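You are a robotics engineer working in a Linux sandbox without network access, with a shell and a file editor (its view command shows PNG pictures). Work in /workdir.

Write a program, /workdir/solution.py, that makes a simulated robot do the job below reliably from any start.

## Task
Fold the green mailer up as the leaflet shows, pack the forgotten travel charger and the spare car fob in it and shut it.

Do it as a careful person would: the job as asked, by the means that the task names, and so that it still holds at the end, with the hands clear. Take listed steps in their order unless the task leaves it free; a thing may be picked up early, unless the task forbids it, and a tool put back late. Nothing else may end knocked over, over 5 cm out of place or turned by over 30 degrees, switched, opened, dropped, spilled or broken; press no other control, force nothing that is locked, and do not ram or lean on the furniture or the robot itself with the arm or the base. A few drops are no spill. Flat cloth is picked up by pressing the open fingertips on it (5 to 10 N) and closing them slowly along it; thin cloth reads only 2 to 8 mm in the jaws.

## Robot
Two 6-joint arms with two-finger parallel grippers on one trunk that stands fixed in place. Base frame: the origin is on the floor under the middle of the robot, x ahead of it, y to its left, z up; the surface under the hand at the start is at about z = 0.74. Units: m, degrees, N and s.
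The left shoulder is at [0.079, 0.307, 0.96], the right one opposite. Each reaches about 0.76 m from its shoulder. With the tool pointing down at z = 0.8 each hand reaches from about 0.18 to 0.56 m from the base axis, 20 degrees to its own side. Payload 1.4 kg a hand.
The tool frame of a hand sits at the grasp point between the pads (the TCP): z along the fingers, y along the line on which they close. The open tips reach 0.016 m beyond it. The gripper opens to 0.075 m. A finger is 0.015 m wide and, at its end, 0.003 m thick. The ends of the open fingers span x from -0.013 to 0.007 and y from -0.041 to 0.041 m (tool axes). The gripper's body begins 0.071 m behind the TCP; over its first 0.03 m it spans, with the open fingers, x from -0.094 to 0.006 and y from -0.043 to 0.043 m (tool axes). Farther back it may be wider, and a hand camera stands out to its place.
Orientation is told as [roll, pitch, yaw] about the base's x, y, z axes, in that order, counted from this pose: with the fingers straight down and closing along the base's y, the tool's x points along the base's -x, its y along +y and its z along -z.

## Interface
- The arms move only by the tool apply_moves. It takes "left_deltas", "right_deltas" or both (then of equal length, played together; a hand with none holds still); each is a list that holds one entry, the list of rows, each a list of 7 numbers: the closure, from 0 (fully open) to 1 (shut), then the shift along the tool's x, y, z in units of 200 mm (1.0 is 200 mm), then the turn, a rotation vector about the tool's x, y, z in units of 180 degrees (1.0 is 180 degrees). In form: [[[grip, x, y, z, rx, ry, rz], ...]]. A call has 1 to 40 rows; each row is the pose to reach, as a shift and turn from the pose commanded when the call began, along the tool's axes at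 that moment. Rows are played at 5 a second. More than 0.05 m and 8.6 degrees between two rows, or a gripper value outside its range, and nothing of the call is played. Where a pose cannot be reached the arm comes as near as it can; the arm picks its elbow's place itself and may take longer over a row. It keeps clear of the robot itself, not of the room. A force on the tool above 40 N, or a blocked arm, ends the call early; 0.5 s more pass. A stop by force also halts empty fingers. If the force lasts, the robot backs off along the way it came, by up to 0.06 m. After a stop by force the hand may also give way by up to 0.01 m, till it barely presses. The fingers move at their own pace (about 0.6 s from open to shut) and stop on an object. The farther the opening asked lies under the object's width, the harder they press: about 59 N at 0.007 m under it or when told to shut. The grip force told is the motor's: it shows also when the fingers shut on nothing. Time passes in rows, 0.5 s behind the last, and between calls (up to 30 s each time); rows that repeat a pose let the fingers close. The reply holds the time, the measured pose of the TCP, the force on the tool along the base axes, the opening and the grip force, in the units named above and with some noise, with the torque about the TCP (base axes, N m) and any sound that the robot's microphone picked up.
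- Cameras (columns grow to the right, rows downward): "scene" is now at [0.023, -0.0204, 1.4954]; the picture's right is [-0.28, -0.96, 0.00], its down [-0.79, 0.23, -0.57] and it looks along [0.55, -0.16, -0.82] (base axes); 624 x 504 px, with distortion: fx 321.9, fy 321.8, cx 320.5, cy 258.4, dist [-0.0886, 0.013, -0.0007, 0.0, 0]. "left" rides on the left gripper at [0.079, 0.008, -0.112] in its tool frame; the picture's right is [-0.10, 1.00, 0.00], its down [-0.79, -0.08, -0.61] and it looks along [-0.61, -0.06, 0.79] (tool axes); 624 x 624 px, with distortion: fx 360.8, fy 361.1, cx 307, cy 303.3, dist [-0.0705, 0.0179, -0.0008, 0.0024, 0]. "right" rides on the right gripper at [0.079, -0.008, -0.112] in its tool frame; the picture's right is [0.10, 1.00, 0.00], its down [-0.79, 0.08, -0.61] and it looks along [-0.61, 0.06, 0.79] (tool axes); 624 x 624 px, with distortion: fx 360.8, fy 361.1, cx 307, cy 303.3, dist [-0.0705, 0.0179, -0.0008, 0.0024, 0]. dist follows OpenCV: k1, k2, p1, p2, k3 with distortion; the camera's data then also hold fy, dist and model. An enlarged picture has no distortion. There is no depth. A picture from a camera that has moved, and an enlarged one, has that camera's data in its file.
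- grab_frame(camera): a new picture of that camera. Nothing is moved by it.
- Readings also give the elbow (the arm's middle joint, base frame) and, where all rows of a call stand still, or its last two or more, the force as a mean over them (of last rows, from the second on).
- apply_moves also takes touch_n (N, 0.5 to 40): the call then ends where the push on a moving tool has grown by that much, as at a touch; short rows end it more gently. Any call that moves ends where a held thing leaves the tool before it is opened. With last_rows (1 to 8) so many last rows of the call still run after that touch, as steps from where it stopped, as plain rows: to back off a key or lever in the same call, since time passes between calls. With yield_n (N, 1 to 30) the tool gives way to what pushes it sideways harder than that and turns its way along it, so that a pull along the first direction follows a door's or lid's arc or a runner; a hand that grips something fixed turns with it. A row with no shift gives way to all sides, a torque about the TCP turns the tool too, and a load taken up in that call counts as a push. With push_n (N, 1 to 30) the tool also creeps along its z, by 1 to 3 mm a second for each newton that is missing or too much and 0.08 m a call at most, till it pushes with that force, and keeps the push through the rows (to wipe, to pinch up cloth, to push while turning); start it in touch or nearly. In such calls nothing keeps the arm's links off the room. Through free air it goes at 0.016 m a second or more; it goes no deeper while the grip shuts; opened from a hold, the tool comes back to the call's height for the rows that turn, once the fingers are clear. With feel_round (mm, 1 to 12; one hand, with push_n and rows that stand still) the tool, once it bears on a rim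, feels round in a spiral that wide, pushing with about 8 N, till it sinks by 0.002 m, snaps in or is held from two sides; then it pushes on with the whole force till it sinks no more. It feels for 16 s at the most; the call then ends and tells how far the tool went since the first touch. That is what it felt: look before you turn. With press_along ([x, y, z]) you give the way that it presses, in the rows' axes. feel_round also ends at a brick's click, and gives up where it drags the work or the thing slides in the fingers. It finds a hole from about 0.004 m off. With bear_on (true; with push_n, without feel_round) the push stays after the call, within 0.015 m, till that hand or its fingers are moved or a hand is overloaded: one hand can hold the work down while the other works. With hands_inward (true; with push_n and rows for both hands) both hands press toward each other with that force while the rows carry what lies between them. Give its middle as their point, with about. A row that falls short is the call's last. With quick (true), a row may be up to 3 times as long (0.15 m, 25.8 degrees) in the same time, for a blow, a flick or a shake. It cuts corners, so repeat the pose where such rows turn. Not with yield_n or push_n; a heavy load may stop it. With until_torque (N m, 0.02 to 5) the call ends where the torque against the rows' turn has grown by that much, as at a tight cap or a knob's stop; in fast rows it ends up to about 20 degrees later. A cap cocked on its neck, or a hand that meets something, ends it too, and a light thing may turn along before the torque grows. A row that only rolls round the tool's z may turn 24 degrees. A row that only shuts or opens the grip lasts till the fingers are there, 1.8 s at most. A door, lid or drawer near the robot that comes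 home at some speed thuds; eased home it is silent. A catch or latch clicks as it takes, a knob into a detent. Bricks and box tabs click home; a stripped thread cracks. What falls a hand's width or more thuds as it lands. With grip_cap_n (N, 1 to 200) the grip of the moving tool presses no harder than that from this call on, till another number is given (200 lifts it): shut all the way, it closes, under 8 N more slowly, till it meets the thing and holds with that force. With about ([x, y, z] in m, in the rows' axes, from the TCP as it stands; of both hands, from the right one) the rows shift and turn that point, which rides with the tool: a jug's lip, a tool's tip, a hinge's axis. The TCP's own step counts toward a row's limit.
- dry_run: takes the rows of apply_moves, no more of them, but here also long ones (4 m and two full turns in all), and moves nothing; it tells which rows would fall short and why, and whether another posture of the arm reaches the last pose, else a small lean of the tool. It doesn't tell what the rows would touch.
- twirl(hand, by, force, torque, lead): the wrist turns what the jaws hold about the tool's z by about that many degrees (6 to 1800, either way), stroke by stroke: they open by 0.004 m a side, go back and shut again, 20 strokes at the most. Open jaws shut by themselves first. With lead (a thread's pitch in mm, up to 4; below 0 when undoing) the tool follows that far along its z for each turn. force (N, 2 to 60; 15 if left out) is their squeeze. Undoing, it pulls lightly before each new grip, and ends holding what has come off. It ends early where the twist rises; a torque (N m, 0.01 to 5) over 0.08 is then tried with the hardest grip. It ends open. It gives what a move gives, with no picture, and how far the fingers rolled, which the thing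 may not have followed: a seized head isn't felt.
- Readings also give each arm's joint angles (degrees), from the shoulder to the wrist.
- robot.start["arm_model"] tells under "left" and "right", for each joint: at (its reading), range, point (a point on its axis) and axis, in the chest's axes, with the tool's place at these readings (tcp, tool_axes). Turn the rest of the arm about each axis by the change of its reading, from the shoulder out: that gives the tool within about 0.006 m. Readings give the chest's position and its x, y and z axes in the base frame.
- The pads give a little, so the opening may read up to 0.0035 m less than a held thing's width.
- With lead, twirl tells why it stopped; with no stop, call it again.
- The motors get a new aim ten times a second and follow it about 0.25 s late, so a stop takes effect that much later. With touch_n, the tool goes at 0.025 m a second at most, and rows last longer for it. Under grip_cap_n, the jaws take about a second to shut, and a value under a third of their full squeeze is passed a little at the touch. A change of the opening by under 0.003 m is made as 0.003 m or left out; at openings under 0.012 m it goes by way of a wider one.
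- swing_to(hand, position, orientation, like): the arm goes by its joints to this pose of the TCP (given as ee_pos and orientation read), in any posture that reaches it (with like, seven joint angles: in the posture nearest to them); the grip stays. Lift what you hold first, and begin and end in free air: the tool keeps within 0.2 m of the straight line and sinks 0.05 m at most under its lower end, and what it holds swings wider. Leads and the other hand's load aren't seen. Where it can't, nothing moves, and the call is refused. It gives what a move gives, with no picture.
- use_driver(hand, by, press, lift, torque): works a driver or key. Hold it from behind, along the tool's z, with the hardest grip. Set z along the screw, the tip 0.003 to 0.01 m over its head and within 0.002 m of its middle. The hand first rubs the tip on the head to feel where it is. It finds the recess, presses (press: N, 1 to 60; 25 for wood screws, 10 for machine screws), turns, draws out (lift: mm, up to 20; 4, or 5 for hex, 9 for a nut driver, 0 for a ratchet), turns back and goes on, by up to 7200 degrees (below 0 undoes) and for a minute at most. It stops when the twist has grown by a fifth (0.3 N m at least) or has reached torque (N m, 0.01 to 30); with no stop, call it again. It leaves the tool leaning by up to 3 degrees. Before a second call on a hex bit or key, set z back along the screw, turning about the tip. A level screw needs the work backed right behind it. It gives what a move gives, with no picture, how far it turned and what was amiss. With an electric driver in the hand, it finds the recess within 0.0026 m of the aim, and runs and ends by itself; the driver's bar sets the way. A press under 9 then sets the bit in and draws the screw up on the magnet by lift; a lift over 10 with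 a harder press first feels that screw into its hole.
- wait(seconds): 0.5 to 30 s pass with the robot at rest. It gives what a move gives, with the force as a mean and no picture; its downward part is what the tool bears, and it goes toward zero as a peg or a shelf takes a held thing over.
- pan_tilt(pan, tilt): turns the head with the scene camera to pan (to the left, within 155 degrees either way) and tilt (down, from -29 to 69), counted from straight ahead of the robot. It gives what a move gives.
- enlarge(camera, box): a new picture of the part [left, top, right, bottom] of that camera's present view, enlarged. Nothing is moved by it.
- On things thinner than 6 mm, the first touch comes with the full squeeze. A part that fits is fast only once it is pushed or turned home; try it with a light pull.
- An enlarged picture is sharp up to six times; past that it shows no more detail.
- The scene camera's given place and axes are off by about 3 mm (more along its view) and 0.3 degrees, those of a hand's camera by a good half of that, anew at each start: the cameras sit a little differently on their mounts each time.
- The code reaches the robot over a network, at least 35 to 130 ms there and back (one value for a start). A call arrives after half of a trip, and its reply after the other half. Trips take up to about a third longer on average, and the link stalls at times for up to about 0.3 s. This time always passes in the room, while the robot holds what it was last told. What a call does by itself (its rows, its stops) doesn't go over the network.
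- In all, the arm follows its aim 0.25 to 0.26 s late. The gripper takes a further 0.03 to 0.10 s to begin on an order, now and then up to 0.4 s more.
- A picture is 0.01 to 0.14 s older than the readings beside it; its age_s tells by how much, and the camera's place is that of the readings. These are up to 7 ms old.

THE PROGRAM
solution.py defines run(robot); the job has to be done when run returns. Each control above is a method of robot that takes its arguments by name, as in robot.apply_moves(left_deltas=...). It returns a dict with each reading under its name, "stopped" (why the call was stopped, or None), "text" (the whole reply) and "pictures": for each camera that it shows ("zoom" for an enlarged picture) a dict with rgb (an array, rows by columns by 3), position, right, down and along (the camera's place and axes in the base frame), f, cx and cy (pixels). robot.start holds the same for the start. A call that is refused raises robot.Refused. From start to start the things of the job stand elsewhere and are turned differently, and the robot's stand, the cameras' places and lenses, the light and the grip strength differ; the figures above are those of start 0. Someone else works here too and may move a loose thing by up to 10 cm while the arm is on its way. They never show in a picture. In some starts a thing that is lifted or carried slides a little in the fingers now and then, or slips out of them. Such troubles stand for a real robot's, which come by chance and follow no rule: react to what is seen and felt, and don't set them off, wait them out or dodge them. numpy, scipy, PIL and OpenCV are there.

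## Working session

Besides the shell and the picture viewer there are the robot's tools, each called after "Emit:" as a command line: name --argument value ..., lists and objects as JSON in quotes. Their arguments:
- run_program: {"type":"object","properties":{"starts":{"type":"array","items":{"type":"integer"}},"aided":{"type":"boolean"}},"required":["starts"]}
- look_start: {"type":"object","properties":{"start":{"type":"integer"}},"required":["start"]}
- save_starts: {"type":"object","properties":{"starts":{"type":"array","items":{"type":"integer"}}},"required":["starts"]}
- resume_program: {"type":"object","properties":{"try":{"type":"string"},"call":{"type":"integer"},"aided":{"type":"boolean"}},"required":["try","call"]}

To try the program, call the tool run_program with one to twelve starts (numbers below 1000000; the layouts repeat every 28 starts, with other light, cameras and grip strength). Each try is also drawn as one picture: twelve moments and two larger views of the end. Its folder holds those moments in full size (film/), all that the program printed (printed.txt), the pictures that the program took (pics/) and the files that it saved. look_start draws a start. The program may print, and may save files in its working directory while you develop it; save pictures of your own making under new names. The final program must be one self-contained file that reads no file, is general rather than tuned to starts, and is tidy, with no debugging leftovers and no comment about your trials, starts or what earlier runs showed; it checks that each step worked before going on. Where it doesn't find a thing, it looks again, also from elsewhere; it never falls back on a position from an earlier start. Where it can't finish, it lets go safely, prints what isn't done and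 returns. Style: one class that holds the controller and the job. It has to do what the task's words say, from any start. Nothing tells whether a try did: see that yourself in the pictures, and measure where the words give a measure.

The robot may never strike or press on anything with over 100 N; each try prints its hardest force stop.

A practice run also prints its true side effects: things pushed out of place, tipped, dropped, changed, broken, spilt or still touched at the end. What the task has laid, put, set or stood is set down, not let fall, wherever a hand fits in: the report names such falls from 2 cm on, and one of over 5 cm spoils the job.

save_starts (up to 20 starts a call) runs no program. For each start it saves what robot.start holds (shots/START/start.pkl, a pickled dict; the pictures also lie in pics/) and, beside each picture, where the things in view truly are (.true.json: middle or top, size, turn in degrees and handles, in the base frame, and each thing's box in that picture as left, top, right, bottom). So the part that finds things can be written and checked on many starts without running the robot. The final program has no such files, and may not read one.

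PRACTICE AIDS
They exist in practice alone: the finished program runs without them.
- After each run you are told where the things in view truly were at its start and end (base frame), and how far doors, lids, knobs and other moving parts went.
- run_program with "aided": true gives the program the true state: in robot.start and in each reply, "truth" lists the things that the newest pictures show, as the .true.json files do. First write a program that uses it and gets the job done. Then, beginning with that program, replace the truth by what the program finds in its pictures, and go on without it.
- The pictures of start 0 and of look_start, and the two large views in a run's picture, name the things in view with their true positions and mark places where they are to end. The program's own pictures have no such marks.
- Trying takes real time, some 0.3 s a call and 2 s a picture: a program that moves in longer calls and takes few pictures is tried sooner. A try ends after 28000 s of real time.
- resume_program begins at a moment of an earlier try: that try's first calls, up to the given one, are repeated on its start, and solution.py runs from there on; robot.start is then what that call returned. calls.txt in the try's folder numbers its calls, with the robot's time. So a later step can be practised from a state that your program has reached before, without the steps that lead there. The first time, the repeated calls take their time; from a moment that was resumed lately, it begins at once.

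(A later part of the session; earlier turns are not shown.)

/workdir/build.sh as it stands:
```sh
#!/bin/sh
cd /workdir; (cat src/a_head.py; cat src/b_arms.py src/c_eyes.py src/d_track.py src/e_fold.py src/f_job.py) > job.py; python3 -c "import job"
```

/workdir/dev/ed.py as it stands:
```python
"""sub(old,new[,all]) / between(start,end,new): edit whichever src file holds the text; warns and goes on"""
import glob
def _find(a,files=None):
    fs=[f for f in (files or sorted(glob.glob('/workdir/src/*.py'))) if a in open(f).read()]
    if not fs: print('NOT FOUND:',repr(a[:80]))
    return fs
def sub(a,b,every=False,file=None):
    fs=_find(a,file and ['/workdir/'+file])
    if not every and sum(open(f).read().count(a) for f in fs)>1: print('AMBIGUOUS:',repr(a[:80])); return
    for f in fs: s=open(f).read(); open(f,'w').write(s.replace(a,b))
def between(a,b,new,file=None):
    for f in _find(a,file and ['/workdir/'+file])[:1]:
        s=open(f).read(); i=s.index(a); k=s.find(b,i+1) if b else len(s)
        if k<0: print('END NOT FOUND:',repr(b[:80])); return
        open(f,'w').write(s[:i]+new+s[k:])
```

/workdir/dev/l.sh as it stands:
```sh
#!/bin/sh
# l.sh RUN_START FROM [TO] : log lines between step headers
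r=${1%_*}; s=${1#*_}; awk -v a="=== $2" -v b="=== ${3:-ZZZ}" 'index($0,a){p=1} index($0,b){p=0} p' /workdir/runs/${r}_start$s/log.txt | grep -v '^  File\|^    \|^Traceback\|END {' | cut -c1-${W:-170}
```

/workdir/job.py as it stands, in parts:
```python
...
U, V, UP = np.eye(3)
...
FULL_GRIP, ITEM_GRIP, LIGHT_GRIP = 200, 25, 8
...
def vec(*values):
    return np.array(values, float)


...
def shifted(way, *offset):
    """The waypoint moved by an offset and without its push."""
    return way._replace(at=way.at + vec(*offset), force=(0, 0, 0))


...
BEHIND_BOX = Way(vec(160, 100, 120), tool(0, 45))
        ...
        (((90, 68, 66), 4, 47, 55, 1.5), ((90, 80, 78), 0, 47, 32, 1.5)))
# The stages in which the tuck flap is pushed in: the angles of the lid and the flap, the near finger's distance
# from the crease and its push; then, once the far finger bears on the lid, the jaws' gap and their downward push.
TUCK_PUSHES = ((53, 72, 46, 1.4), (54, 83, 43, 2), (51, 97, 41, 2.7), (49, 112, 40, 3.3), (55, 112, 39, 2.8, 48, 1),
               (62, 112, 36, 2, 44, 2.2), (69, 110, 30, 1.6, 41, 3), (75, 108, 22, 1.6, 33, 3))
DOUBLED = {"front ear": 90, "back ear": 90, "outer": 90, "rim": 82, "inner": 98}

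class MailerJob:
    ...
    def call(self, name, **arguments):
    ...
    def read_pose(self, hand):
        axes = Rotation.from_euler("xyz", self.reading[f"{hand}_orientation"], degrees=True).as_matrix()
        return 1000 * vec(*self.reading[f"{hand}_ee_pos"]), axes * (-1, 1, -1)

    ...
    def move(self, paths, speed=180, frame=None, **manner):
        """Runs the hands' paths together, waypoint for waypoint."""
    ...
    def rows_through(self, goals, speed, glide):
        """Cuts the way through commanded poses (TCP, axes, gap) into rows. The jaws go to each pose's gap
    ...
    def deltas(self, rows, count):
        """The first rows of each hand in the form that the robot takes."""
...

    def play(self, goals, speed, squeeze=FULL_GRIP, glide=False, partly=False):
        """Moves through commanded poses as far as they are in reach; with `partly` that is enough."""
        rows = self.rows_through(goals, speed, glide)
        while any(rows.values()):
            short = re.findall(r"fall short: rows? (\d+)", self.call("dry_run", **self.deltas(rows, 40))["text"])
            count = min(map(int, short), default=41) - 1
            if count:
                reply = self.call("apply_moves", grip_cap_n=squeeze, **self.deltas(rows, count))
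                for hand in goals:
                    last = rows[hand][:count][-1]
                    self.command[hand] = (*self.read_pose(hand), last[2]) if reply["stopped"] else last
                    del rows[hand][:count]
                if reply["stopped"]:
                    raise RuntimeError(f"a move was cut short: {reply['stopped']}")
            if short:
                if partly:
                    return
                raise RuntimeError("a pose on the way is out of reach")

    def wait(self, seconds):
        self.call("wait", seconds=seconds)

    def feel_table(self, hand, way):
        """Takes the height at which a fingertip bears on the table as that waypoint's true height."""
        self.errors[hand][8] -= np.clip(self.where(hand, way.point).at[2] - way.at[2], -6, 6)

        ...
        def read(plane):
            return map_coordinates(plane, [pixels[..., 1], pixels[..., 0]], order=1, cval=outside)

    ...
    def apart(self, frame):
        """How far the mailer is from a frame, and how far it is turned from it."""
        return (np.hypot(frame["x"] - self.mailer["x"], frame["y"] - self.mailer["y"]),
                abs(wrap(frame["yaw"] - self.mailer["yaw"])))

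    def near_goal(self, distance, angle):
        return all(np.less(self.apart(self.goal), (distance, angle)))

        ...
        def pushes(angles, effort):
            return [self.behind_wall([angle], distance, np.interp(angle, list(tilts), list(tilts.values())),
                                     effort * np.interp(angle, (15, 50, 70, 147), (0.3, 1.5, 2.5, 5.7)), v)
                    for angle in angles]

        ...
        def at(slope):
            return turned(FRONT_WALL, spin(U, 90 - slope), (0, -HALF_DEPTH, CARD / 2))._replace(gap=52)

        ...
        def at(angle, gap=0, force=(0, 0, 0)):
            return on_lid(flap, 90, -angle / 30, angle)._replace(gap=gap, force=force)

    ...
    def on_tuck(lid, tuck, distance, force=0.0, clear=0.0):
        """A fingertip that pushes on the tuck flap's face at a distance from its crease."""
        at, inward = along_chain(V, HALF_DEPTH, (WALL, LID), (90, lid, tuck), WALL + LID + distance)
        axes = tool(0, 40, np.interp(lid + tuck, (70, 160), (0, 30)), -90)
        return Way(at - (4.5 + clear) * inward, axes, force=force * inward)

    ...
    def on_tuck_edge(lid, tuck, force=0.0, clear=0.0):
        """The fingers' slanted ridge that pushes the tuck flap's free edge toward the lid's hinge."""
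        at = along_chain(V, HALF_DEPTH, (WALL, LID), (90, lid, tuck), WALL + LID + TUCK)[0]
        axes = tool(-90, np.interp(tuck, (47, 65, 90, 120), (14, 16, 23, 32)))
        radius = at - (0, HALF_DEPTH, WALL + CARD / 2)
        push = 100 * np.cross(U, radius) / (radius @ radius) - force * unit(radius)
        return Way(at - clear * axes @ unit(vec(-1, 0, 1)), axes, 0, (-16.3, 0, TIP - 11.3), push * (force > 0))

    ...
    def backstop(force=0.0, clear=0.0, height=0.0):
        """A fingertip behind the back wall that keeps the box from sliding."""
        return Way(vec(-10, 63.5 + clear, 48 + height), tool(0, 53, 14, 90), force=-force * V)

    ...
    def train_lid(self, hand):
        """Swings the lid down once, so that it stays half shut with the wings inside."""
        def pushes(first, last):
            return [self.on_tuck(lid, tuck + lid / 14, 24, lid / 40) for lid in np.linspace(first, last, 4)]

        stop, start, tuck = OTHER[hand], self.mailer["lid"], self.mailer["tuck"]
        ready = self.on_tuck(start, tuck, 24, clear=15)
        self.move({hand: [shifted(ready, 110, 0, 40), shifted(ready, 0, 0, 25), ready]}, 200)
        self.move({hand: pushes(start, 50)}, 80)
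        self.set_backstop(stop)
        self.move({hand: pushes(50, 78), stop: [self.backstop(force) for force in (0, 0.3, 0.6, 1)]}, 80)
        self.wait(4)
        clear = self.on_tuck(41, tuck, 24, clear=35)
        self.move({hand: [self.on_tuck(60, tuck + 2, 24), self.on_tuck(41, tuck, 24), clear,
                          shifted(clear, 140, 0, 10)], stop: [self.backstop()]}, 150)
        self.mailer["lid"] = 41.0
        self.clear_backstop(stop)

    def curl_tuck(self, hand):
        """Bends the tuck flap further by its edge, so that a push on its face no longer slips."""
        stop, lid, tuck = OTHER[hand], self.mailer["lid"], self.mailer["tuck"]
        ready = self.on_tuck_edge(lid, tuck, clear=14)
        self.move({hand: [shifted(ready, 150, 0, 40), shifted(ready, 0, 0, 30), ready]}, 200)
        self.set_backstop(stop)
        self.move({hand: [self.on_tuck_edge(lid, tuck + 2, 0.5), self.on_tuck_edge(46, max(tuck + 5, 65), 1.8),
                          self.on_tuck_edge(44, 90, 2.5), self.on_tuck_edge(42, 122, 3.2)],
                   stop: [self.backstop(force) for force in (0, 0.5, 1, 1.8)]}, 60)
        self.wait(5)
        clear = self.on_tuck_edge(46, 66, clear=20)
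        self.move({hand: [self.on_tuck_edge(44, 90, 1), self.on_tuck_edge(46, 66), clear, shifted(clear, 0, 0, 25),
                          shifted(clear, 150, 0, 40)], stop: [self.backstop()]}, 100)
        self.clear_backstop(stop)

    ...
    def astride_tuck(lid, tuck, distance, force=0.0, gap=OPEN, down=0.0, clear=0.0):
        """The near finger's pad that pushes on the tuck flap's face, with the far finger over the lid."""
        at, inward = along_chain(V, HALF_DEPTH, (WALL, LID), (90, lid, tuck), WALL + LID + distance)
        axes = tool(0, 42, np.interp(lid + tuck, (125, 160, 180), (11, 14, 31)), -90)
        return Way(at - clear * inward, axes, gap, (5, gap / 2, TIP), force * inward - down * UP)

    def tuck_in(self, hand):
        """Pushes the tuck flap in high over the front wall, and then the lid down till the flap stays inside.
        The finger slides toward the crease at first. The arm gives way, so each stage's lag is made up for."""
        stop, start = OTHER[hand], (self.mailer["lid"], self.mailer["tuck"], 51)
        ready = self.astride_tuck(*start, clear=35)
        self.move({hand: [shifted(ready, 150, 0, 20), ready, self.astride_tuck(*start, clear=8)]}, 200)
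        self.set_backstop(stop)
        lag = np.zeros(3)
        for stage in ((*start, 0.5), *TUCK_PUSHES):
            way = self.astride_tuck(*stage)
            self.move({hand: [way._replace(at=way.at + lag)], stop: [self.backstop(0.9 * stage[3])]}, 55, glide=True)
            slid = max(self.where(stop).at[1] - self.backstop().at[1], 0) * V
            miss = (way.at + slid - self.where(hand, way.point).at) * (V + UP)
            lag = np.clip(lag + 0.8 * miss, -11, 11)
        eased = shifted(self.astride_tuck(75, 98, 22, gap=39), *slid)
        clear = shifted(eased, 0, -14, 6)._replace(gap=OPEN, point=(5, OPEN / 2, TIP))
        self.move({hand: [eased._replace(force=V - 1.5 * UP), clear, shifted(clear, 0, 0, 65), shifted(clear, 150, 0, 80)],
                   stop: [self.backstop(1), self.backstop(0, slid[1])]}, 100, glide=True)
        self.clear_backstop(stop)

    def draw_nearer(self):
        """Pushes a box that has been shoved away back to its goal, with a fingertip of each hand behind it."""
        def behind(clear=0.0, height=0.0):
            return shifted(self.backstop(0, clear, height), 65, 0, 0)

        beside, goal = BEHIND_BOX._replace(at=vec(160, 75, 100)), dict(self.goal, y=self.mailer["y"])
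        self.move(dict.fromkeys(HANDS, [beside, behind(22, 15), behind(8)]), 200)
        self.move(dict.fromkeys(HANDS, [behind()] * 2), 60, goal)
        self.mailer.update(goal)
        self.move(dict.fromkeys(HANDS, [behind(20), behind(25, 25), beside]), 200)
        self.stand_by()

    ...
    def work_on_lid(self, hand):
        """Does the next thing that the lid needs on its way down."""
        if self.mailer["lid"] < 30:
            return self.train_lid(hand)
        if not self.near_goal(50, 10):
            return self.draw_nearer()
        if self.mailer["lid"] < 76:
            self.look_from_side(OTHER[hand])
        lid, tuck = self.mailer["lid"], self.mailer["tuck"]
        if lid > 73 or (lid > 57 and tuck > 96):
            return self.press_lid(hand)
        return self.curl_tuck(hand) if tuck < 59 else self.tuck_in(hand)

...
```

```bash
cd /workdir && cat > tmp/qs.py <<'X'
import numpy as np,re,glob,itertools
H=np.array([57.5,68.6]); A=111.7
def ik(p,d):
    q=p-H; r=np.hypot(*q); c=(r*r-A*A-d*d)/(2*A*d); T=np.arccos(np.clip(c,-1,1))
    L=np.arctan2(-q[0],q[1])-np.arctan2(d*np.sin(T),A+d*np.cos(T))
    return np.degrees(L),np.degrees(T),abs(c)<=1
def tip(L,T,d=59.7):
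    l,t=np.radians(L),np.radians(L+T); return H+A*np.array([-np.sin(l),np.cos(l)])+d*np.array([-np.sin(t),np.cos(t)])
def sim(ps,L0,T0,mu,rho,band):
    L,T,d=L0,T0,None; out=[]; clear=99
    for a,b in zip(ps[:-1],ps[1:]):
        for s in np.linspace(0,1,9)[1:]:
            p=a+s*(b-a); t=np.radians(L+T); n=np.array([-np.cos(t),-np.sin(t)]); p=p+1.5*n
            if d is None:
                c=tip(L,T,0)
                if (p-c)@n<0: continue
                d=(p-c)@np.array([-np.sin(t),np.cos(t)])
            ds=np.r_[d,np.clip(d+np.linspace(-6,6,121),3,70)]; l,tt,ok=ik(p,ds)
            N=(T-T0+2*band)/d*57.3
            E=rho*(.5*(l-L0+band)**2+band*abs(l-L))+.5*(tt-T0+band)**2+band*abs(tt-T)+mu*N*abs(ds-d)+1e9*~ok
            k=E.argmin(); L,T,d=l[k],tt[k],ds[k]
            q=tip(L,T)
            if -62<q[0]<-54: clear=min(clear,q[1]-67)
        out.append((L,T,d or 0))
    return np.array(out),clear
def data():
    D=[]
    for f in sorted(glob.glob('/workdir/runs/057*/log.txt')+glob.glob('/workdir/runs/060*/log.txt')):
        s=open(f).read()
        if '=== shut the lid' not in s: continue
        st=dict(L=0,T=0); cur=None
        for l in s.split('=== shut the lid')[1].split('\n'):
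            if '|' in l:
                for k,v in re.findall(r' (L|T)(-?\d+)',l.split('|')[1]): st[k]=int(v)
            m=re.search(r'SIDE.* L(\d+)\((\S+)\) T(\d+)\((\S+)\)',l)
            if m: cur=dict(f=f[14:26],L0=int(m[1])-float(m[2]),T0=int(m[3])-float(m[4]),p=[],o=[]); st.update(L=cur['L0'],T=cur['T0']); continue
            m=re.search(r'l\[0,(-?\d+),(\d+)\] e\[\S+,(\S+),(\S+)\] F',l)
            if m and cur and cur['T0']>58 and cur['L0']<55:
                cur['p'].append(np.array([int(m[1])+int(m[3]),int(m[2])+int(m[4])],float)); cur['o'].append((st['L'],st['T']))
                if len(cur['p'])==6: D.append(cur); cur=None
    return D
if __name__=='__main__':
    D=[d for i,d in enumerate(data())]; seen=set(); D=[d for d in D if not (d['f'] in seen or seen.add(d['f']))]
    res=[]
    for mu,rho,band in itertools.product((.1,.2,.3,.4,.55),(.7,.85,1,1.2),(3,7)):
        tot=0; es=[]
        for d in D:
            best=min((np.mean((sim(np.array(d['p'])+e,d['L0'],d['T0'],mu,rho,band)[0][1:,:2]-d['o'][2:])**2*(1,.3))+.03*np.dot(e,e),e) for e in itertools.product((-4,0,4),(-4,0,4)))
            tot+=best[0]; es.append(best[1])
        res.append((tot/len(D),mu,rho,band,es))
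    for r in sorted(res)[:5]: print(np.round(r[:4],2))
    _,mu,rho,band,es=min(res)
    for d,e in zip(D,es):
        o,c=sim(np.array(d['p'])+e,d['L0'],d['T0'],mu,rho,band); print(d['f'],d['L0'],d['T0'],e,d['o'][2:],o[1:].round().astype(int).tolist(),'%.0f'%c)
X
time python3 tmp/qs.py
```

```text
[2.47 0.3  0.85 3.  ]
[2.89 0.2  1.   3.  ]
[3.21 0.2  1.2  3.  ]
[3.3 0.4 0.7 7. ]
[3.35 0.3  0.85 7.  ]
057_start168 43.0 68.0 (0, 0) [(52, 75), (52, 85), (50, 100), (46, 114)] [[52, 74, 47], [53, 83, 45], [52, 99, 42], [47, 113, 42]] 19
057_start171 44.0 67.0 (0, 0) [(51, 76), (56, 81), (54, 96), (50, 112)] [[53, 72, 45], [55, 82, 40], [54, 96, 38], [49, 112, 38]] 17
057_start173 43.0 67.0 (4, 0) [(52, 78), (54, 87), (50, 103), (47, 116)] [[54, 75, 41], [55, 85, 41], [51, 102, 39], [48, 116, 39]] 19
057_start177 45.0 65.0 (0, -4) [(54, 74), (57, 83), (54, 97), (50, 112)] [[57, 72, 40], [58, 83, 39], [55, 98, 38], [51, 115, 38]] 12
057_start183 45.0 67.0 (0, -4) [(53, 76), (55, 86), (52, 98), (48, 115)] [[55, 74, 44], [56, 84, 43], [54, 96, 42], [49, 115, 42]] 15
057_start185 44.0 66.0 (0, 0) [(53, 75), (56, 82), (56, 95), (50, 112)] [[54, 71, 42], [56, 80, 39], [55, 93, 38], [50, 112, 38]] 16
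057_start187 45.0 67.0 (0, 0) [(53, 74), (58, 79), (56, 93), (52, 111)] [[54, 72, 42], [56, 83, 39], [54, 95, 38], [49, 110, 38]] 16
057_start195 42.0 67.0 (0, 0) [(51, 76), (56, 82), (54, 94), (50, 113)] [[52, 74, 47], [53, 85, 45], [52, 93, 43], [47, 110, 43]] 22
060_start197 48.0 65.0 (0, 0) [(54, 70), (62, 70), (62, 80), (59, 99)] [[55, 67, 43], [60, 72, 32], [60, 81, 29], [56, 102, 28]] 8
060_start198 43.0 68.0 (0, -4) [(53, 77), (56, 84), (54, 98), (50, 114)] [[53, 76, 46], [54, 87, 46], [52, 99, 45], [48, 114, 45]] 19
060_start200 44.0 69.0 (4, 0) [(54, 80), (54, 89), (51, 104), (47, 120)] [[53, 77, 42], [54, 87, 42], [50, 104, 42], [46, 119, 42]] 19
060_start202 43.0 67.0 (4, 0) [(52, 77), (52, 85), (50, 102), (47, 115)] [[54, 75, 41], [54, 86, 40], [51, 103, 40], [47, 117, 40]] 19
060_start203 44.0 69.0 (0, -4) [(53, 78), (53, 87), (50, 101), (46, 116)] [[53, 77, 49], [54, 87, 48], [51, 100, 46], [47, 116, 46]] 20
060_start204 45.0 67.0 (-4, -4) [(55, 73), (61, 76), (59, 89), (55, 108)] [[54, 73, 48], [56, 81, 45], [55, 90, 41], [51, 107, 41]] 17
060_start206 45.0 67.0 (0, -4) [(55, 74), (58, 81), (57, 96), (52, 115)] [[55, 74, 44], [56, 82, 43], [55, 94, 40], [50, 111, 40]] 15
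060_start208 43.0 68.0 (0, -4) [(53, 78), (56, 86), (53, 100), (50, 115)] [[53, 77, 47], [53, 87, 47], [51, 99, 45], [48, 114, 45]] 20
060_start216 44.0 68.0 (0, -4) [(53, 76), (57, 84), (55, 97), (50, 114)] [[54, 76, 45], [54, 86, 45], [53, 98, 44], [48, 114, 44]] 16
060_start220 44.0 67.0 (0, -4) [(55, 75), (57, 84), (55, 100), (51, 115)] [[54, 74, 46], [56, 84, 45], [54, 97, 44], [49, 113, 44]] 15
real	0m16.523s
user	0m16.268s
sys	0m0.032s
```

```bash
cd /workdir && cat > tmp/qs2.py <<'X'
import sys; sys.path.insert(0,'/workdir/tmp'); sys.path.insert(0,'/workdir')
from qs import *
from job import MailerJob as J
def P(L,T,d): return J.astride_tuck(L,T,d).at[1:]
base=[(53,72,46),(54,83,43),(51,97,41),(49,112,40)]
print([P(*b).round() for b in base])
for d0,dzs,adapt in ((51,(0,0,0,0),0),(51,(4,4,4,4),0),(51,(8,8,8,6),0),(51,(12,12,10,8),0),(51,(4,4,4,4),1),(55,(8,8,8,6),0)):
    R=[]
    for L0,T0,mu,ev,ez in itertools.product((35,42,46,50),(62,66,70),(.2,.3,.55),(-6,0,6),(-6,0,6)):
        t=np.radians(L0+T0); n=np.array([-np.cos(t),-np.sin(t)])
        ps=[P(L0,T0,d0)-10*n,P(L0,T0,d0)]+[P(*b)+(0,dz+adapt*(L0-45)) for b,dz in zip(base,dzs)]
        o,c=sim(np.array(ps)+(ev,ez),L0,T0,mu,.85,3)
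        R.append((L0,c,o[1:,2].max(),o[2:,2].min(),o[-1,0],o[-1,1],tip(*o[-1,:2])[0],o[-1,2]))
    R=np.array(R); print(d0,dzs,adapt)
    for L0 in (35,42,46,50):
        r=R[R[:,0]==L0]; print('  L0',L0,'clear min %.0f p10 %.0f'%(r[:,1].min(),np.percentile(r[:,1],10)),'dmax %.0f dmin %.0f'%(r[:,2].max(),r[:,3].min()),'L %.0f..%.0f T %.0f..%.0f tipv %.0f..%.0f d %.0f..%.0f'%tuple(f(r[:,k]) for k in (4,5,6,7) for f in (min,max)))
X
python3 tmp/qs2.py
```

```text
[array([-70., 111.]), array([-63., 104.]), array([-52., 105.]), array([-41., 105.])]
51 (0, 0, 0, 0) 0
  L0 35 clear min -11 p10 11 dmax 61 dmin 4 L 37..67 T 95..123 tipv -63..-35 d 4..61
  L0 42 clear min -23 p10 -9 dmax 60 dmin 3 L 39..67 T 95..124 tipv -64..-35 d 3..58
  L0 46 clear min -23 p10 -15 dmax 59 dmin 3 L 40..67 T 95..124 tipv -64..-35 d 3..58
  L0 50 clear min -24 p10 -17 dmax 58 dmin 3 L 44..69 T 95..124 tipv -64..-34 d 3..56
51 (4, 4, 4, 4) 0
  L0 35 clear min -13 p10 14 dmax 61 dmin 3 L 35..66 T 67..122 tipv -88..-37 d 3..61
  L0 42 clear min -20 p10 -7 dmax 60 dmin 3 L 38..67 T 66..123 tipv -89..-36 d 3..58
  L0 46 clear min -21 p10 -13 dmax 59 dmin 3 L 40..68 T 64..123 tipv -90..-36 d 3..57
  L0 50 clear min -21 p10 -17 dmax 57 dmin 3 L 43..68 T 64..123 tipv -90..-35 d 3..52
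51 (8, 8, 8, 6) 0
  L0 35 clear min -3 p10 19 dmax 62 dmin 3 L 34..67 T 69..121 tipv -86..-37 d 4..61
  L0 42 clear min -16 p10 -3 dmax 62 dmin 3 L 38..67 T 65..122 tipv -89..-37 d 3..57
  L0 46 clear min -17 p10 -3 dmax 58 dmin 3 L 40..68 T 63..123 tipv -90..-36 d 3..54
  L0 50 clear min -17 p10 -14 dmax 56 dmin 3 L 44..68 T 62..123 tipv -91..-36 d 3..48
51 (12, 12, 10, 8) 0
  L0 35 clear min -12 p10 19 dmax 63 dmin 3 L 34..67 T 68..120 tipv -87..-38 d 3..61
  L0 42 clear min -14 p10 -6 dmax 63 dmin 3 L 38..67 T 65..122 tipv -89..-37 d 3..55
  L0 46 clear min -15 p10 -7 dmax 58 dmin 3 L 41..68 T 63..122 tipv -90..-37 d 3..52
  L0 50 clear min -15 p10 -7 dmax 58 dmin 0 L 44..68 T 63..122 tipv -90..-36 d 3..46
51 (4, 4, 4, 4) 1
  L0 35 clear min -4 p10 6 dmax 60 dmin 29 L 40..57 T 103..126 tipv -57..-33 d 32..60
  L0 42 clear min -23 p10 3 dmax 60 dmin 3 L 39..67 T 88..123 tipv -70..-35 d 3..58
  L0 46 clear min -19 p10 -12 dmax 59 dmin 3 L 40..68 T 64..123 tipv -90..-36 d 4..56
  L0 50 clear min -15 p10 -13 dmax 56 dmin 0 L 43..67 T 63..122 tipv -90..-37 d 3..48
55 (8, 8, 8, 6) 0
  L0 35 clear min -3 p10 19 dmax 65 dmin 3 L 34..67 T 69..121 tipv -86..-37 d 4..62
  L0 42 clear min -16 p10 -3 dmax 63 dmin 3 L 37..67 T 65..122 tipv -89..-37 d 3..60
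  L0 46 clear min -17 p10 -3 dmax 61 dmin 3 L 39..68 T 63..123 tipv -90..-36 d 3..55
  L0 50 clear min -17 p10 -14 dmax 55 dmin 3 L 44..68 T 62..123 tipv -91..-36 d 3..48
```

```bash
cd /workdir && cat > tmp/qs2.py <<'X'
import sys; sys.path.insert(0,'/workdir/tmp'); sys.path.insert(0,'/workdir')
from qs import *
from job import MailerJob as J
def P(L,T,d): return J.astride_tuck(L,T,d).at[1:]
rng=np.random.default_rng(0)
S=[(rng.uniform(62,70),rng.uniform(.2,.5),rng.uniform(.7,1.1),rng.normal(0,3.5,2)) for _ in range(150)]
for d0,base in ((51,[(53,72,46),(54,83,43),(51,97,41),(50,112,37)]),(51,[(49,73,48),(53,84,46),(52,97,42),(50,112,37)]),(51,[(49,73,48),(54,84,49),(53,97,44),(50,112,37)]),(53,[(53,73,52),(57,84,50),(55,97,44),(50,112,37)]),(51,[(48,73,46),(50,84,43),(50,97,40),(50,112,37)])):
    print(d0,base,[P(*b).round().tolist() for b in base])
    for L0 in (33,38,43,48):
        R=[]
        for T0,mu,rho,e in S:
            t=np.radians(L0+T0); n=np.array([-np.cos(t),-np.sin(t)])
            ps=[P(L0,T0,d0)-10*n,P(L0,T0,d0)]+[P(*b) for b in base]
            o,c=sim(np.array(ps)+e,L0,T0,mu,rho,3)
            R.append((c,o[1:4,2].max(),o[2:,2].min()))
        R=np.array(R); print('  L0',L0,'hit wall %.2f  slip off %.2f  runaway %.2f'%((R[:,0]<3).mean(),(R[:,1]>57).mean(),(R[:,2]<15).mean()))
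X
python3 tmp/qs2.py
```

```text
51 [(53, 72, 46), (54, 83, 43), (51, 97, 41), (50, 112, 37)] [[-70.0, 111.0], [-63.0, 104.0], [-52.0, 105.0], [-41.0, 106.0]]
  L0 33 hit wall 0.00  slip off 0.03  runaway 0.00
  L0 38 hit wall 0.01  slip off 0.03  runaway 0.01
  L0 43 hit wall 0.03  slip off 0.03  runaway 0.06
  L0 48 hit wall 0.13  slip off 0.00  runaway 0.15
51 [(49, 73, 48), (53, 84, 46), (52, 97, 42), (50, 112, 37)] [[-68.0, 118.0], [-64.0, 103.0], [-53.0, 102.0], [-41.0, 106.0]]
  L0 33 hit wall 0.00  slip off 0.03  runaway 0.00
  L0 38 hit wall 0.01  slip off 0.03  runaway 0.01
  L0 43 hit wall 0.05  slip off 0.02  runaway 0.03
  L0 48 hit wall 0.09  slip off 0.00  runaway 0.13
51 [(49, 73, 48), (54, 84, 49), (53, 97, 44), (50, 112, 37)] [[-68.0, 118.0], [-67.0, 99.0], [-55.0, 98.0], [-41.0, 106.0]]
  L0 33 hit wall 0.00  slip off 0.03  runaway 0.00
  L0 38 hit wall 0.00  slip off 0.03  runaway 0.00
  L0 43 hit wall 0.05  slip off 0.02  runaway 0.01
  L0 48 hit wall 0.11  slip off 0.00  runaway 0.10
53 [(53, 73, 52), (57, 84, 50), (55, 97, 44), (50, 112, 37)] [[-75.0, 106.0], [-69.0, 92.0], [-56.0, 95.0], [-41.0, 106.0]]
  L0 33 hit wall 0.00  slip off 0.12  runaway 0.00
  L0 38 hit wall 0.00  slip off 0.11  runaway 0.00
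  L0 43 hit wall 0.01  slip off 0.09  runaway 0.01
  L0 48 hit wall 0.11  slip off 0.06  runaway 0.05
51 [(48, 73, 46), (50, 84, 43), (50, 97, 40), (50, 112, 37)] [[-66.0, 121.0], [-60.0, 112.0], [-51.0, 108.0], [-41.0, 106.0]]
  L0 33 hit wall 0.00  slip off 0.03  runaway 0.00
  L0 38 hit wall 0.01  slip off 0.03  runaway 0.01
  L0 43 hit wall 0.08  slip off 0.00  runaway 0.11
  L0 48 hit wall 0.19  slip off 0.00  runaway 0.27
```

```bash
cd /workdir && PYTHONPATH=dev python3 - <<'X'
from ed import *
between("# The stages in which the tuck flap is pushed in","DOUBLED =",'''# The stages in which the tuck flap is pushed in: the angles of the lid and the flap, the near finger's distance
# from the crease, the hand's push on the flap, the jaws' gap, and the far finger's push down on the lid.
TUCK_PUSHES = ((49, 73, 48, 1.3), (54, 84, 48, 2), (52, 97, 43, 2.6, 62), (50, 111, 38, 2.8, 46, 0.3),
               (56, 111, 38, 1.8, 46, 1.2), (63, 111, 37, 1, 46, 2.2), (70, 110, 34, 0.6, 43, 2.8))
''')
sub("self.astride_tuck(75, 98, 22, gap=39)","self.astride_tuck(69, 102, 34, gap=50)")
sub("eased._replace(force=V - 1.5 * UP)","eased._replace(force=0.5 * V - 1.5 * UP)")
sub("stop: [self.backstop(1), self.backstop(0, slid[1])]}","stop: [self.backstop(0, slid[1])]}")
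sub("pushes(50, 78)","pushes(50, 71)")
sub("""clear = self.on_tuck(41, tuck, 24, clear=35)
        self.move({hand: [self.on_tuck(60, tuck + 2, 24), self.on_tuck(41, tuck, 24), clear,""","""clear = self.on_tuck(37, tuck, 24, clear=35)
        self.move({hand: [self.on_tuck(55, tuck + 2, 24), self.on_tuck(37, tuck, 24), clear,""")
sub('self.mailer["lid"] = 41.0','self.mailer["lid"] = 38.0')
sub("""self.on_tuck_edge(46, max(tuck + 5, 65), 1.8),
                          self.on_tuck_edge(44, 90, 2.5), self.on_tuck_edge(42, 122, 3.2)],""","""self.on_tuck_edge(lid, max(tuck + 5, 65), 1.8),
                          self.on_tuck_edge(lid - 2, 90, 2.5), self.on_tuck_edge(lid - 4, 122, 3.2)],""")
sub("""clear = self.on_tuck_edge(46, 66, clear=20)
        self.move({hand: [self.on_tuck_edge(44, 90, 1), self.on_tuck_edge(46, 66), clear, shifted(clear, 0, 0, 25),
                          shifted(clear, 150, 0, 40)], stop: [self.backstop()]}, 100)""","""clear = self.on_tuck_edge(lid, 66, clear=20)
        self.move({hand: [self.on_tuck_edge(lid - 2, 90, 1), self.on_tuck_edge(lid, 66), clear,
                          shifted(clear, 0, 0, 25), shifted(clear, 150, 0, 40)], stop: [self.backstop()]}, 100)""")
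sub("""        beside, goal = BEHIND_BOX._replace(at=vec(160, 75, 100)), dict(self.goal, y=self.mailer["y"])
""","""        beside = BEHIND_BOX._replace(at=vec(160, 75, 100))
        goal = dict(self.goal, x=min(self.goal["x"], self.mailer["x"] - 10), y=self.mailer["y"])
""")
sub('Pushes a box that has been shoved away back to its goal, with','Pushes a box that has been shoved away or askew back, with')
sub("""        if not self.near_goal(50, 10):
            return self.draw_nearer()""","""        if self.mailer["x"] > 436 or (self.mailer["x"] > 375 and self.apart(self.goal)[1] > 11):
            return self.draw_nearer()""")
between("    def play(self, goals","    def wait(",'''    def play(self, goals, speed, squeeze=FULL_GRIP, glide=False, partly=False):
        """Moves through commanded poses as far as they are in reach; with `partly` that is enough. Card that
        was caught between the fingers and comes free stops a call, but not the move."""
        rows, freed = self.rows_through(goals, speed, glide), 0
        while any(rows.values()):
            short = re.findall(r"fall short: rows? (\\d+)", self.call("dry_run", **self.deltas(rows, 40))["text"])
            count = min(map(int, short), default=41) - 1
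            stop = count and self.call("apply_moves", grip_cap_n=squeeze, **self.deltas(rows, count))["stopped"]
            if stop:
                row = int(re.search(r"row (\\d+)|$", stop)[1] or count) - 1
                self.command.update({hand: (*self.read_pose(hand), rows[hand][row][2]) for hand in rows})
                freed += 1
                if "left the tool" not in stop or self.loads or freed > 3:
                    raise RuntimeError(f"a move was cut short: {stop}")
                rows = self.rows_through({hand: rows[hand][row:] for hand in rows}, speed, glide)
                continue
            if count:
                self.command.update({hand: rows[hand][:count][-1] for hand in rows})
                rows = {hand: rows[hand][count:] for hand in rows}
            if short:
                if partly:
                    return
                raise RuntimeError("a pose on the way is out of reach")

''')
X
./build.sh; python3 - <<'X'
from job import *
J=MailerJob
for st in (*TUCK_PUSHES,(69,102,34,0,50)):
    L=st[0]; w=J.astride_tuck(*st); far=w.at-w.gap*w.axes[:,1]
    print(st,'near',w.at.round(1),'far finger holds L at %.1f'%(np.degrees(np.arctan2(57.5-far[1],far[2]-68.6))+1.5/75*57))
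X
grep -h "stopped in" runs/0[56]*/log.txt | grep -v Runtime | sed 's/.*!! //' | cut -c1-60 | sed 's/[0-9]\+/N/' | sort | uniq -c
W=200 dev/l.sh 060_210 "roll in the right" | cut -c1-190 | head -44
```

```text
(49, 73, 48, 1.3) near [  0.  -68.3 117.7] far finger holds L at 40.6
(54, 84, 48, 2) near [  0.  -66.1  99.6] far finger holds L at 48.2
(52, 97, 43, 2.6, 62) near [  0.  -54.  101.3] far finger holds L at 48.7
(50, 111, 38, 2.8, 46, 0.3) near [  0.  -41.9 105. ] far finger holds L at 49.9
(56, 111, 38, 1.8, 46, 1.2) near [  0.  -45.1  94.4] far finger holds L at 56.2
(63, 111, 37, 1, 46, 2.2) near [  0.  -47.4  82.7] far finger holds L at 62.9
(70, 110, 34, 0.6, 43, 2.8) near [  0.  -49.   72.8] far finger holds L at 70.4
(69, 102, 34, 0, 50) near [  0.  -53.6  75.3] far finger holds L at 69.0
      3 stopped in row N (left hand): the force on the tool passed i
     12 stopped in row N (left hand): the held thing left the tool; 
      5 stopped in row N (right hand): the force on the tool passed 
      1 stopped in row N (right hand): the held thing left the tool
      2 stopped in row N (right hand): the held thing left the tool;
[329 t377] === roll in the right side (wall 1058)
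[331 t380]  r[121,51,227] e[1,-1,-3] F[0,1,-1] |  T9
[333 t382]  r[270,375,175] e[1,1,-2] F[2,0,1] | 
[334 t382] LOOK(0.2s) x393(-1.9) y-3(-4.1) yaw-91(-0.5) F87(-1) B91(+1) T7(-2) RFE90(+4) RBE96(+3)
[336 t385]  l[58,62,164] e[0,0,1] F[-2,0,-1] | 
[338 t387]  l[58,62,164] e[0,1,1] F[0,1,1] w2.2 |  tilt2 L-1 T3
[340 t389]  l[58,62,164] e[1,0,0] F[2,0,6] w2.2 |  x392
[341 t389] LOOK(0.2s) x391(-1.3) y-3(-3.7) yaw-90(-0.4) F90(+2) B90(-1) RFE88(+2) RBE95(+3)
[343 t390]  l[72,62,166] e[0,1,0] F[-1,0,1] w2.4 |  y15
[345 t393]  r[255,0,40] e[-1,-1,2] F[-1,1,2] | 
[347 t395]  r[218,0,10] e[0,-1,-2] F[0,-1,-2] | 
[349 t396]  l[59,62,164] e[5,1,5] F[-3,4,7] w2.2 |  RO2
[351 t398]  r[140,14,114] e[-3,-1,0] F[4,-1,-2] | 
[353 t400]  r[47,25,93] e[1,-6,-5] F[-2,-1,1] | 
[355 t402]  r[43,26,55] e[8,-7,-9] F[0,0,0] | 
[357 t403]  r[69,26,23] e[10,-5,-5] F[0,1,0] |  RBE83
[359 t404]  l[59,63,164] e[2,1,4] F[0,2,6] w2.2 |  y11
[361 t405]  r[88,26,18] e[-3,-2,1] F[-2,-1,2] w2.1 |  x396 y4 RFE88 RBE89
[363 t409]  r[90,-41,70] e[-1,-3,1] F[-3,0,22] w2.9 |  L-3
[365 t411]  r[90,-41,80] e[1,-1,-4] F[0,0,0] |  tilt0 RFE86
[367 t412]  r[88,26,18] e[-3,-2,1] F[-2,0,2] w2.1 |  x398 RFE88
[369 t416]  r[90,-40,70] e[1,-5,-1] F[-2,-1,24] w2.9 |  RO1
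[371 t419]  r[90,-40,80] e[1,-2,-4] F[0,0,-1] |  RFE86
[373 t420]  r[88,26,18] e[-2,-2,1] F[-2,0,2] w2.1 |  RFE89
[375 t424]  r[90,-40,70] e[2,-7,-4] F[-2,1,25] w2.9 | 
[377 t426]  r[90,-40,80] e[1,-3,-3] F[0,0,-1] |  y2 RFE86 F89
[379 t427]  r[88,26,18] e[-3,-3,1] F[-3,-1,2] w2.1 |  x400 RFE90
[381 t431]  r[90,-41,70] e[2,-7,-3] F[-2,0,27] w2.9 | 
[383 t434]  r[90,-41,80] e[0,-1,-3] F[0,0,-1] |  RFE86 RBE90
[385 t435]  r[88,26,18] e[-2,-2,1] F[-2,-2,2] w2.1 |  RFE90
[387 t439]  r[90,-41,70] e[1,-6,-2] F[-2,0,26] w2.9 |  x402
[389 t442]  r[90,-41,80] e[0,-2,-4] F[1,0,-1] |  RFE86 RBE89
[391 t443]  r[88,26,18] e[-2,-1,1] F[-2,0,1] w2.1 |  RFE89 L-1
[393 t447]  r[90,-40,70] e[2,-7,-3] F[-1,-1,26] w2.9 | 
[395 t449]  r[90,-40,80] e[0,-2,-1] F[1,2,-2] |  RFE86
[395 t449] WITHDRAW
RuntimeError: the tabs do not click home
[415 t464]   !! left hand would fall short: row 5, 6 (row 5: joint 4 at its end (1 is at the shoulder); short by 0.028 m and 0.0 degrees; no clear posture reaches the last pose from here; it
[418 t466] LOOK(0.7s) x401(-2.3) y-1(-4.7) yaw-90(-0.5) F89(-1) B91(+1) T7(-1) RFE90(+4) RBE93(+3) RR41(+41) RI61(+61)
[420 t472]  l[58,62,164] e[0,-1,2] F[1,0,0] |  y4 T8
[422 t474]  l[58,62,164] e[2,-1,1] F[-1,1,0] w2.2 |  x400 T2
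[424 t475]  l[58,62,164] e[2,-1,-1] F[-2,1,6] w2.2 | 
[425 t475] LOOK(0.2s) x399(-1.0) y-0(-4.4) yaw-90(-0.5) F90(-0) B91(+0) RFE89(+3) RBE93(+3) RO-4(-4) RR40(+40) RI61(+61)
[427 t477]  l[73,60,165] e[-1,0,2] F[2,-1,1] w2.2 |  tilt4
```

```bash
cd /workdir && wc -l src/* job.py && ls runs | tail -30
```

```text
   183 src/a_head.py
   335 src/b_arms.py
   317 src/c_eyes.py
   229 src/d_track.py
   456 src/e_fold.py
    76 src/f_job.py
  1596 job.py
  3192 total
056_start161
056_start162
056_start163
056_start165
056_start166
056_start167
057_start168
057_start171
057_start173
057_start177
057_start181
057_start183
057_start185
057_start187
057_start194
057_start195
058_start4
059_start195
060_start197
060_start198
060_start200
060_start202
060_start203
060_start204
060_start206
060_start207
060_start208
060_start210
060_start216
060_start220
```

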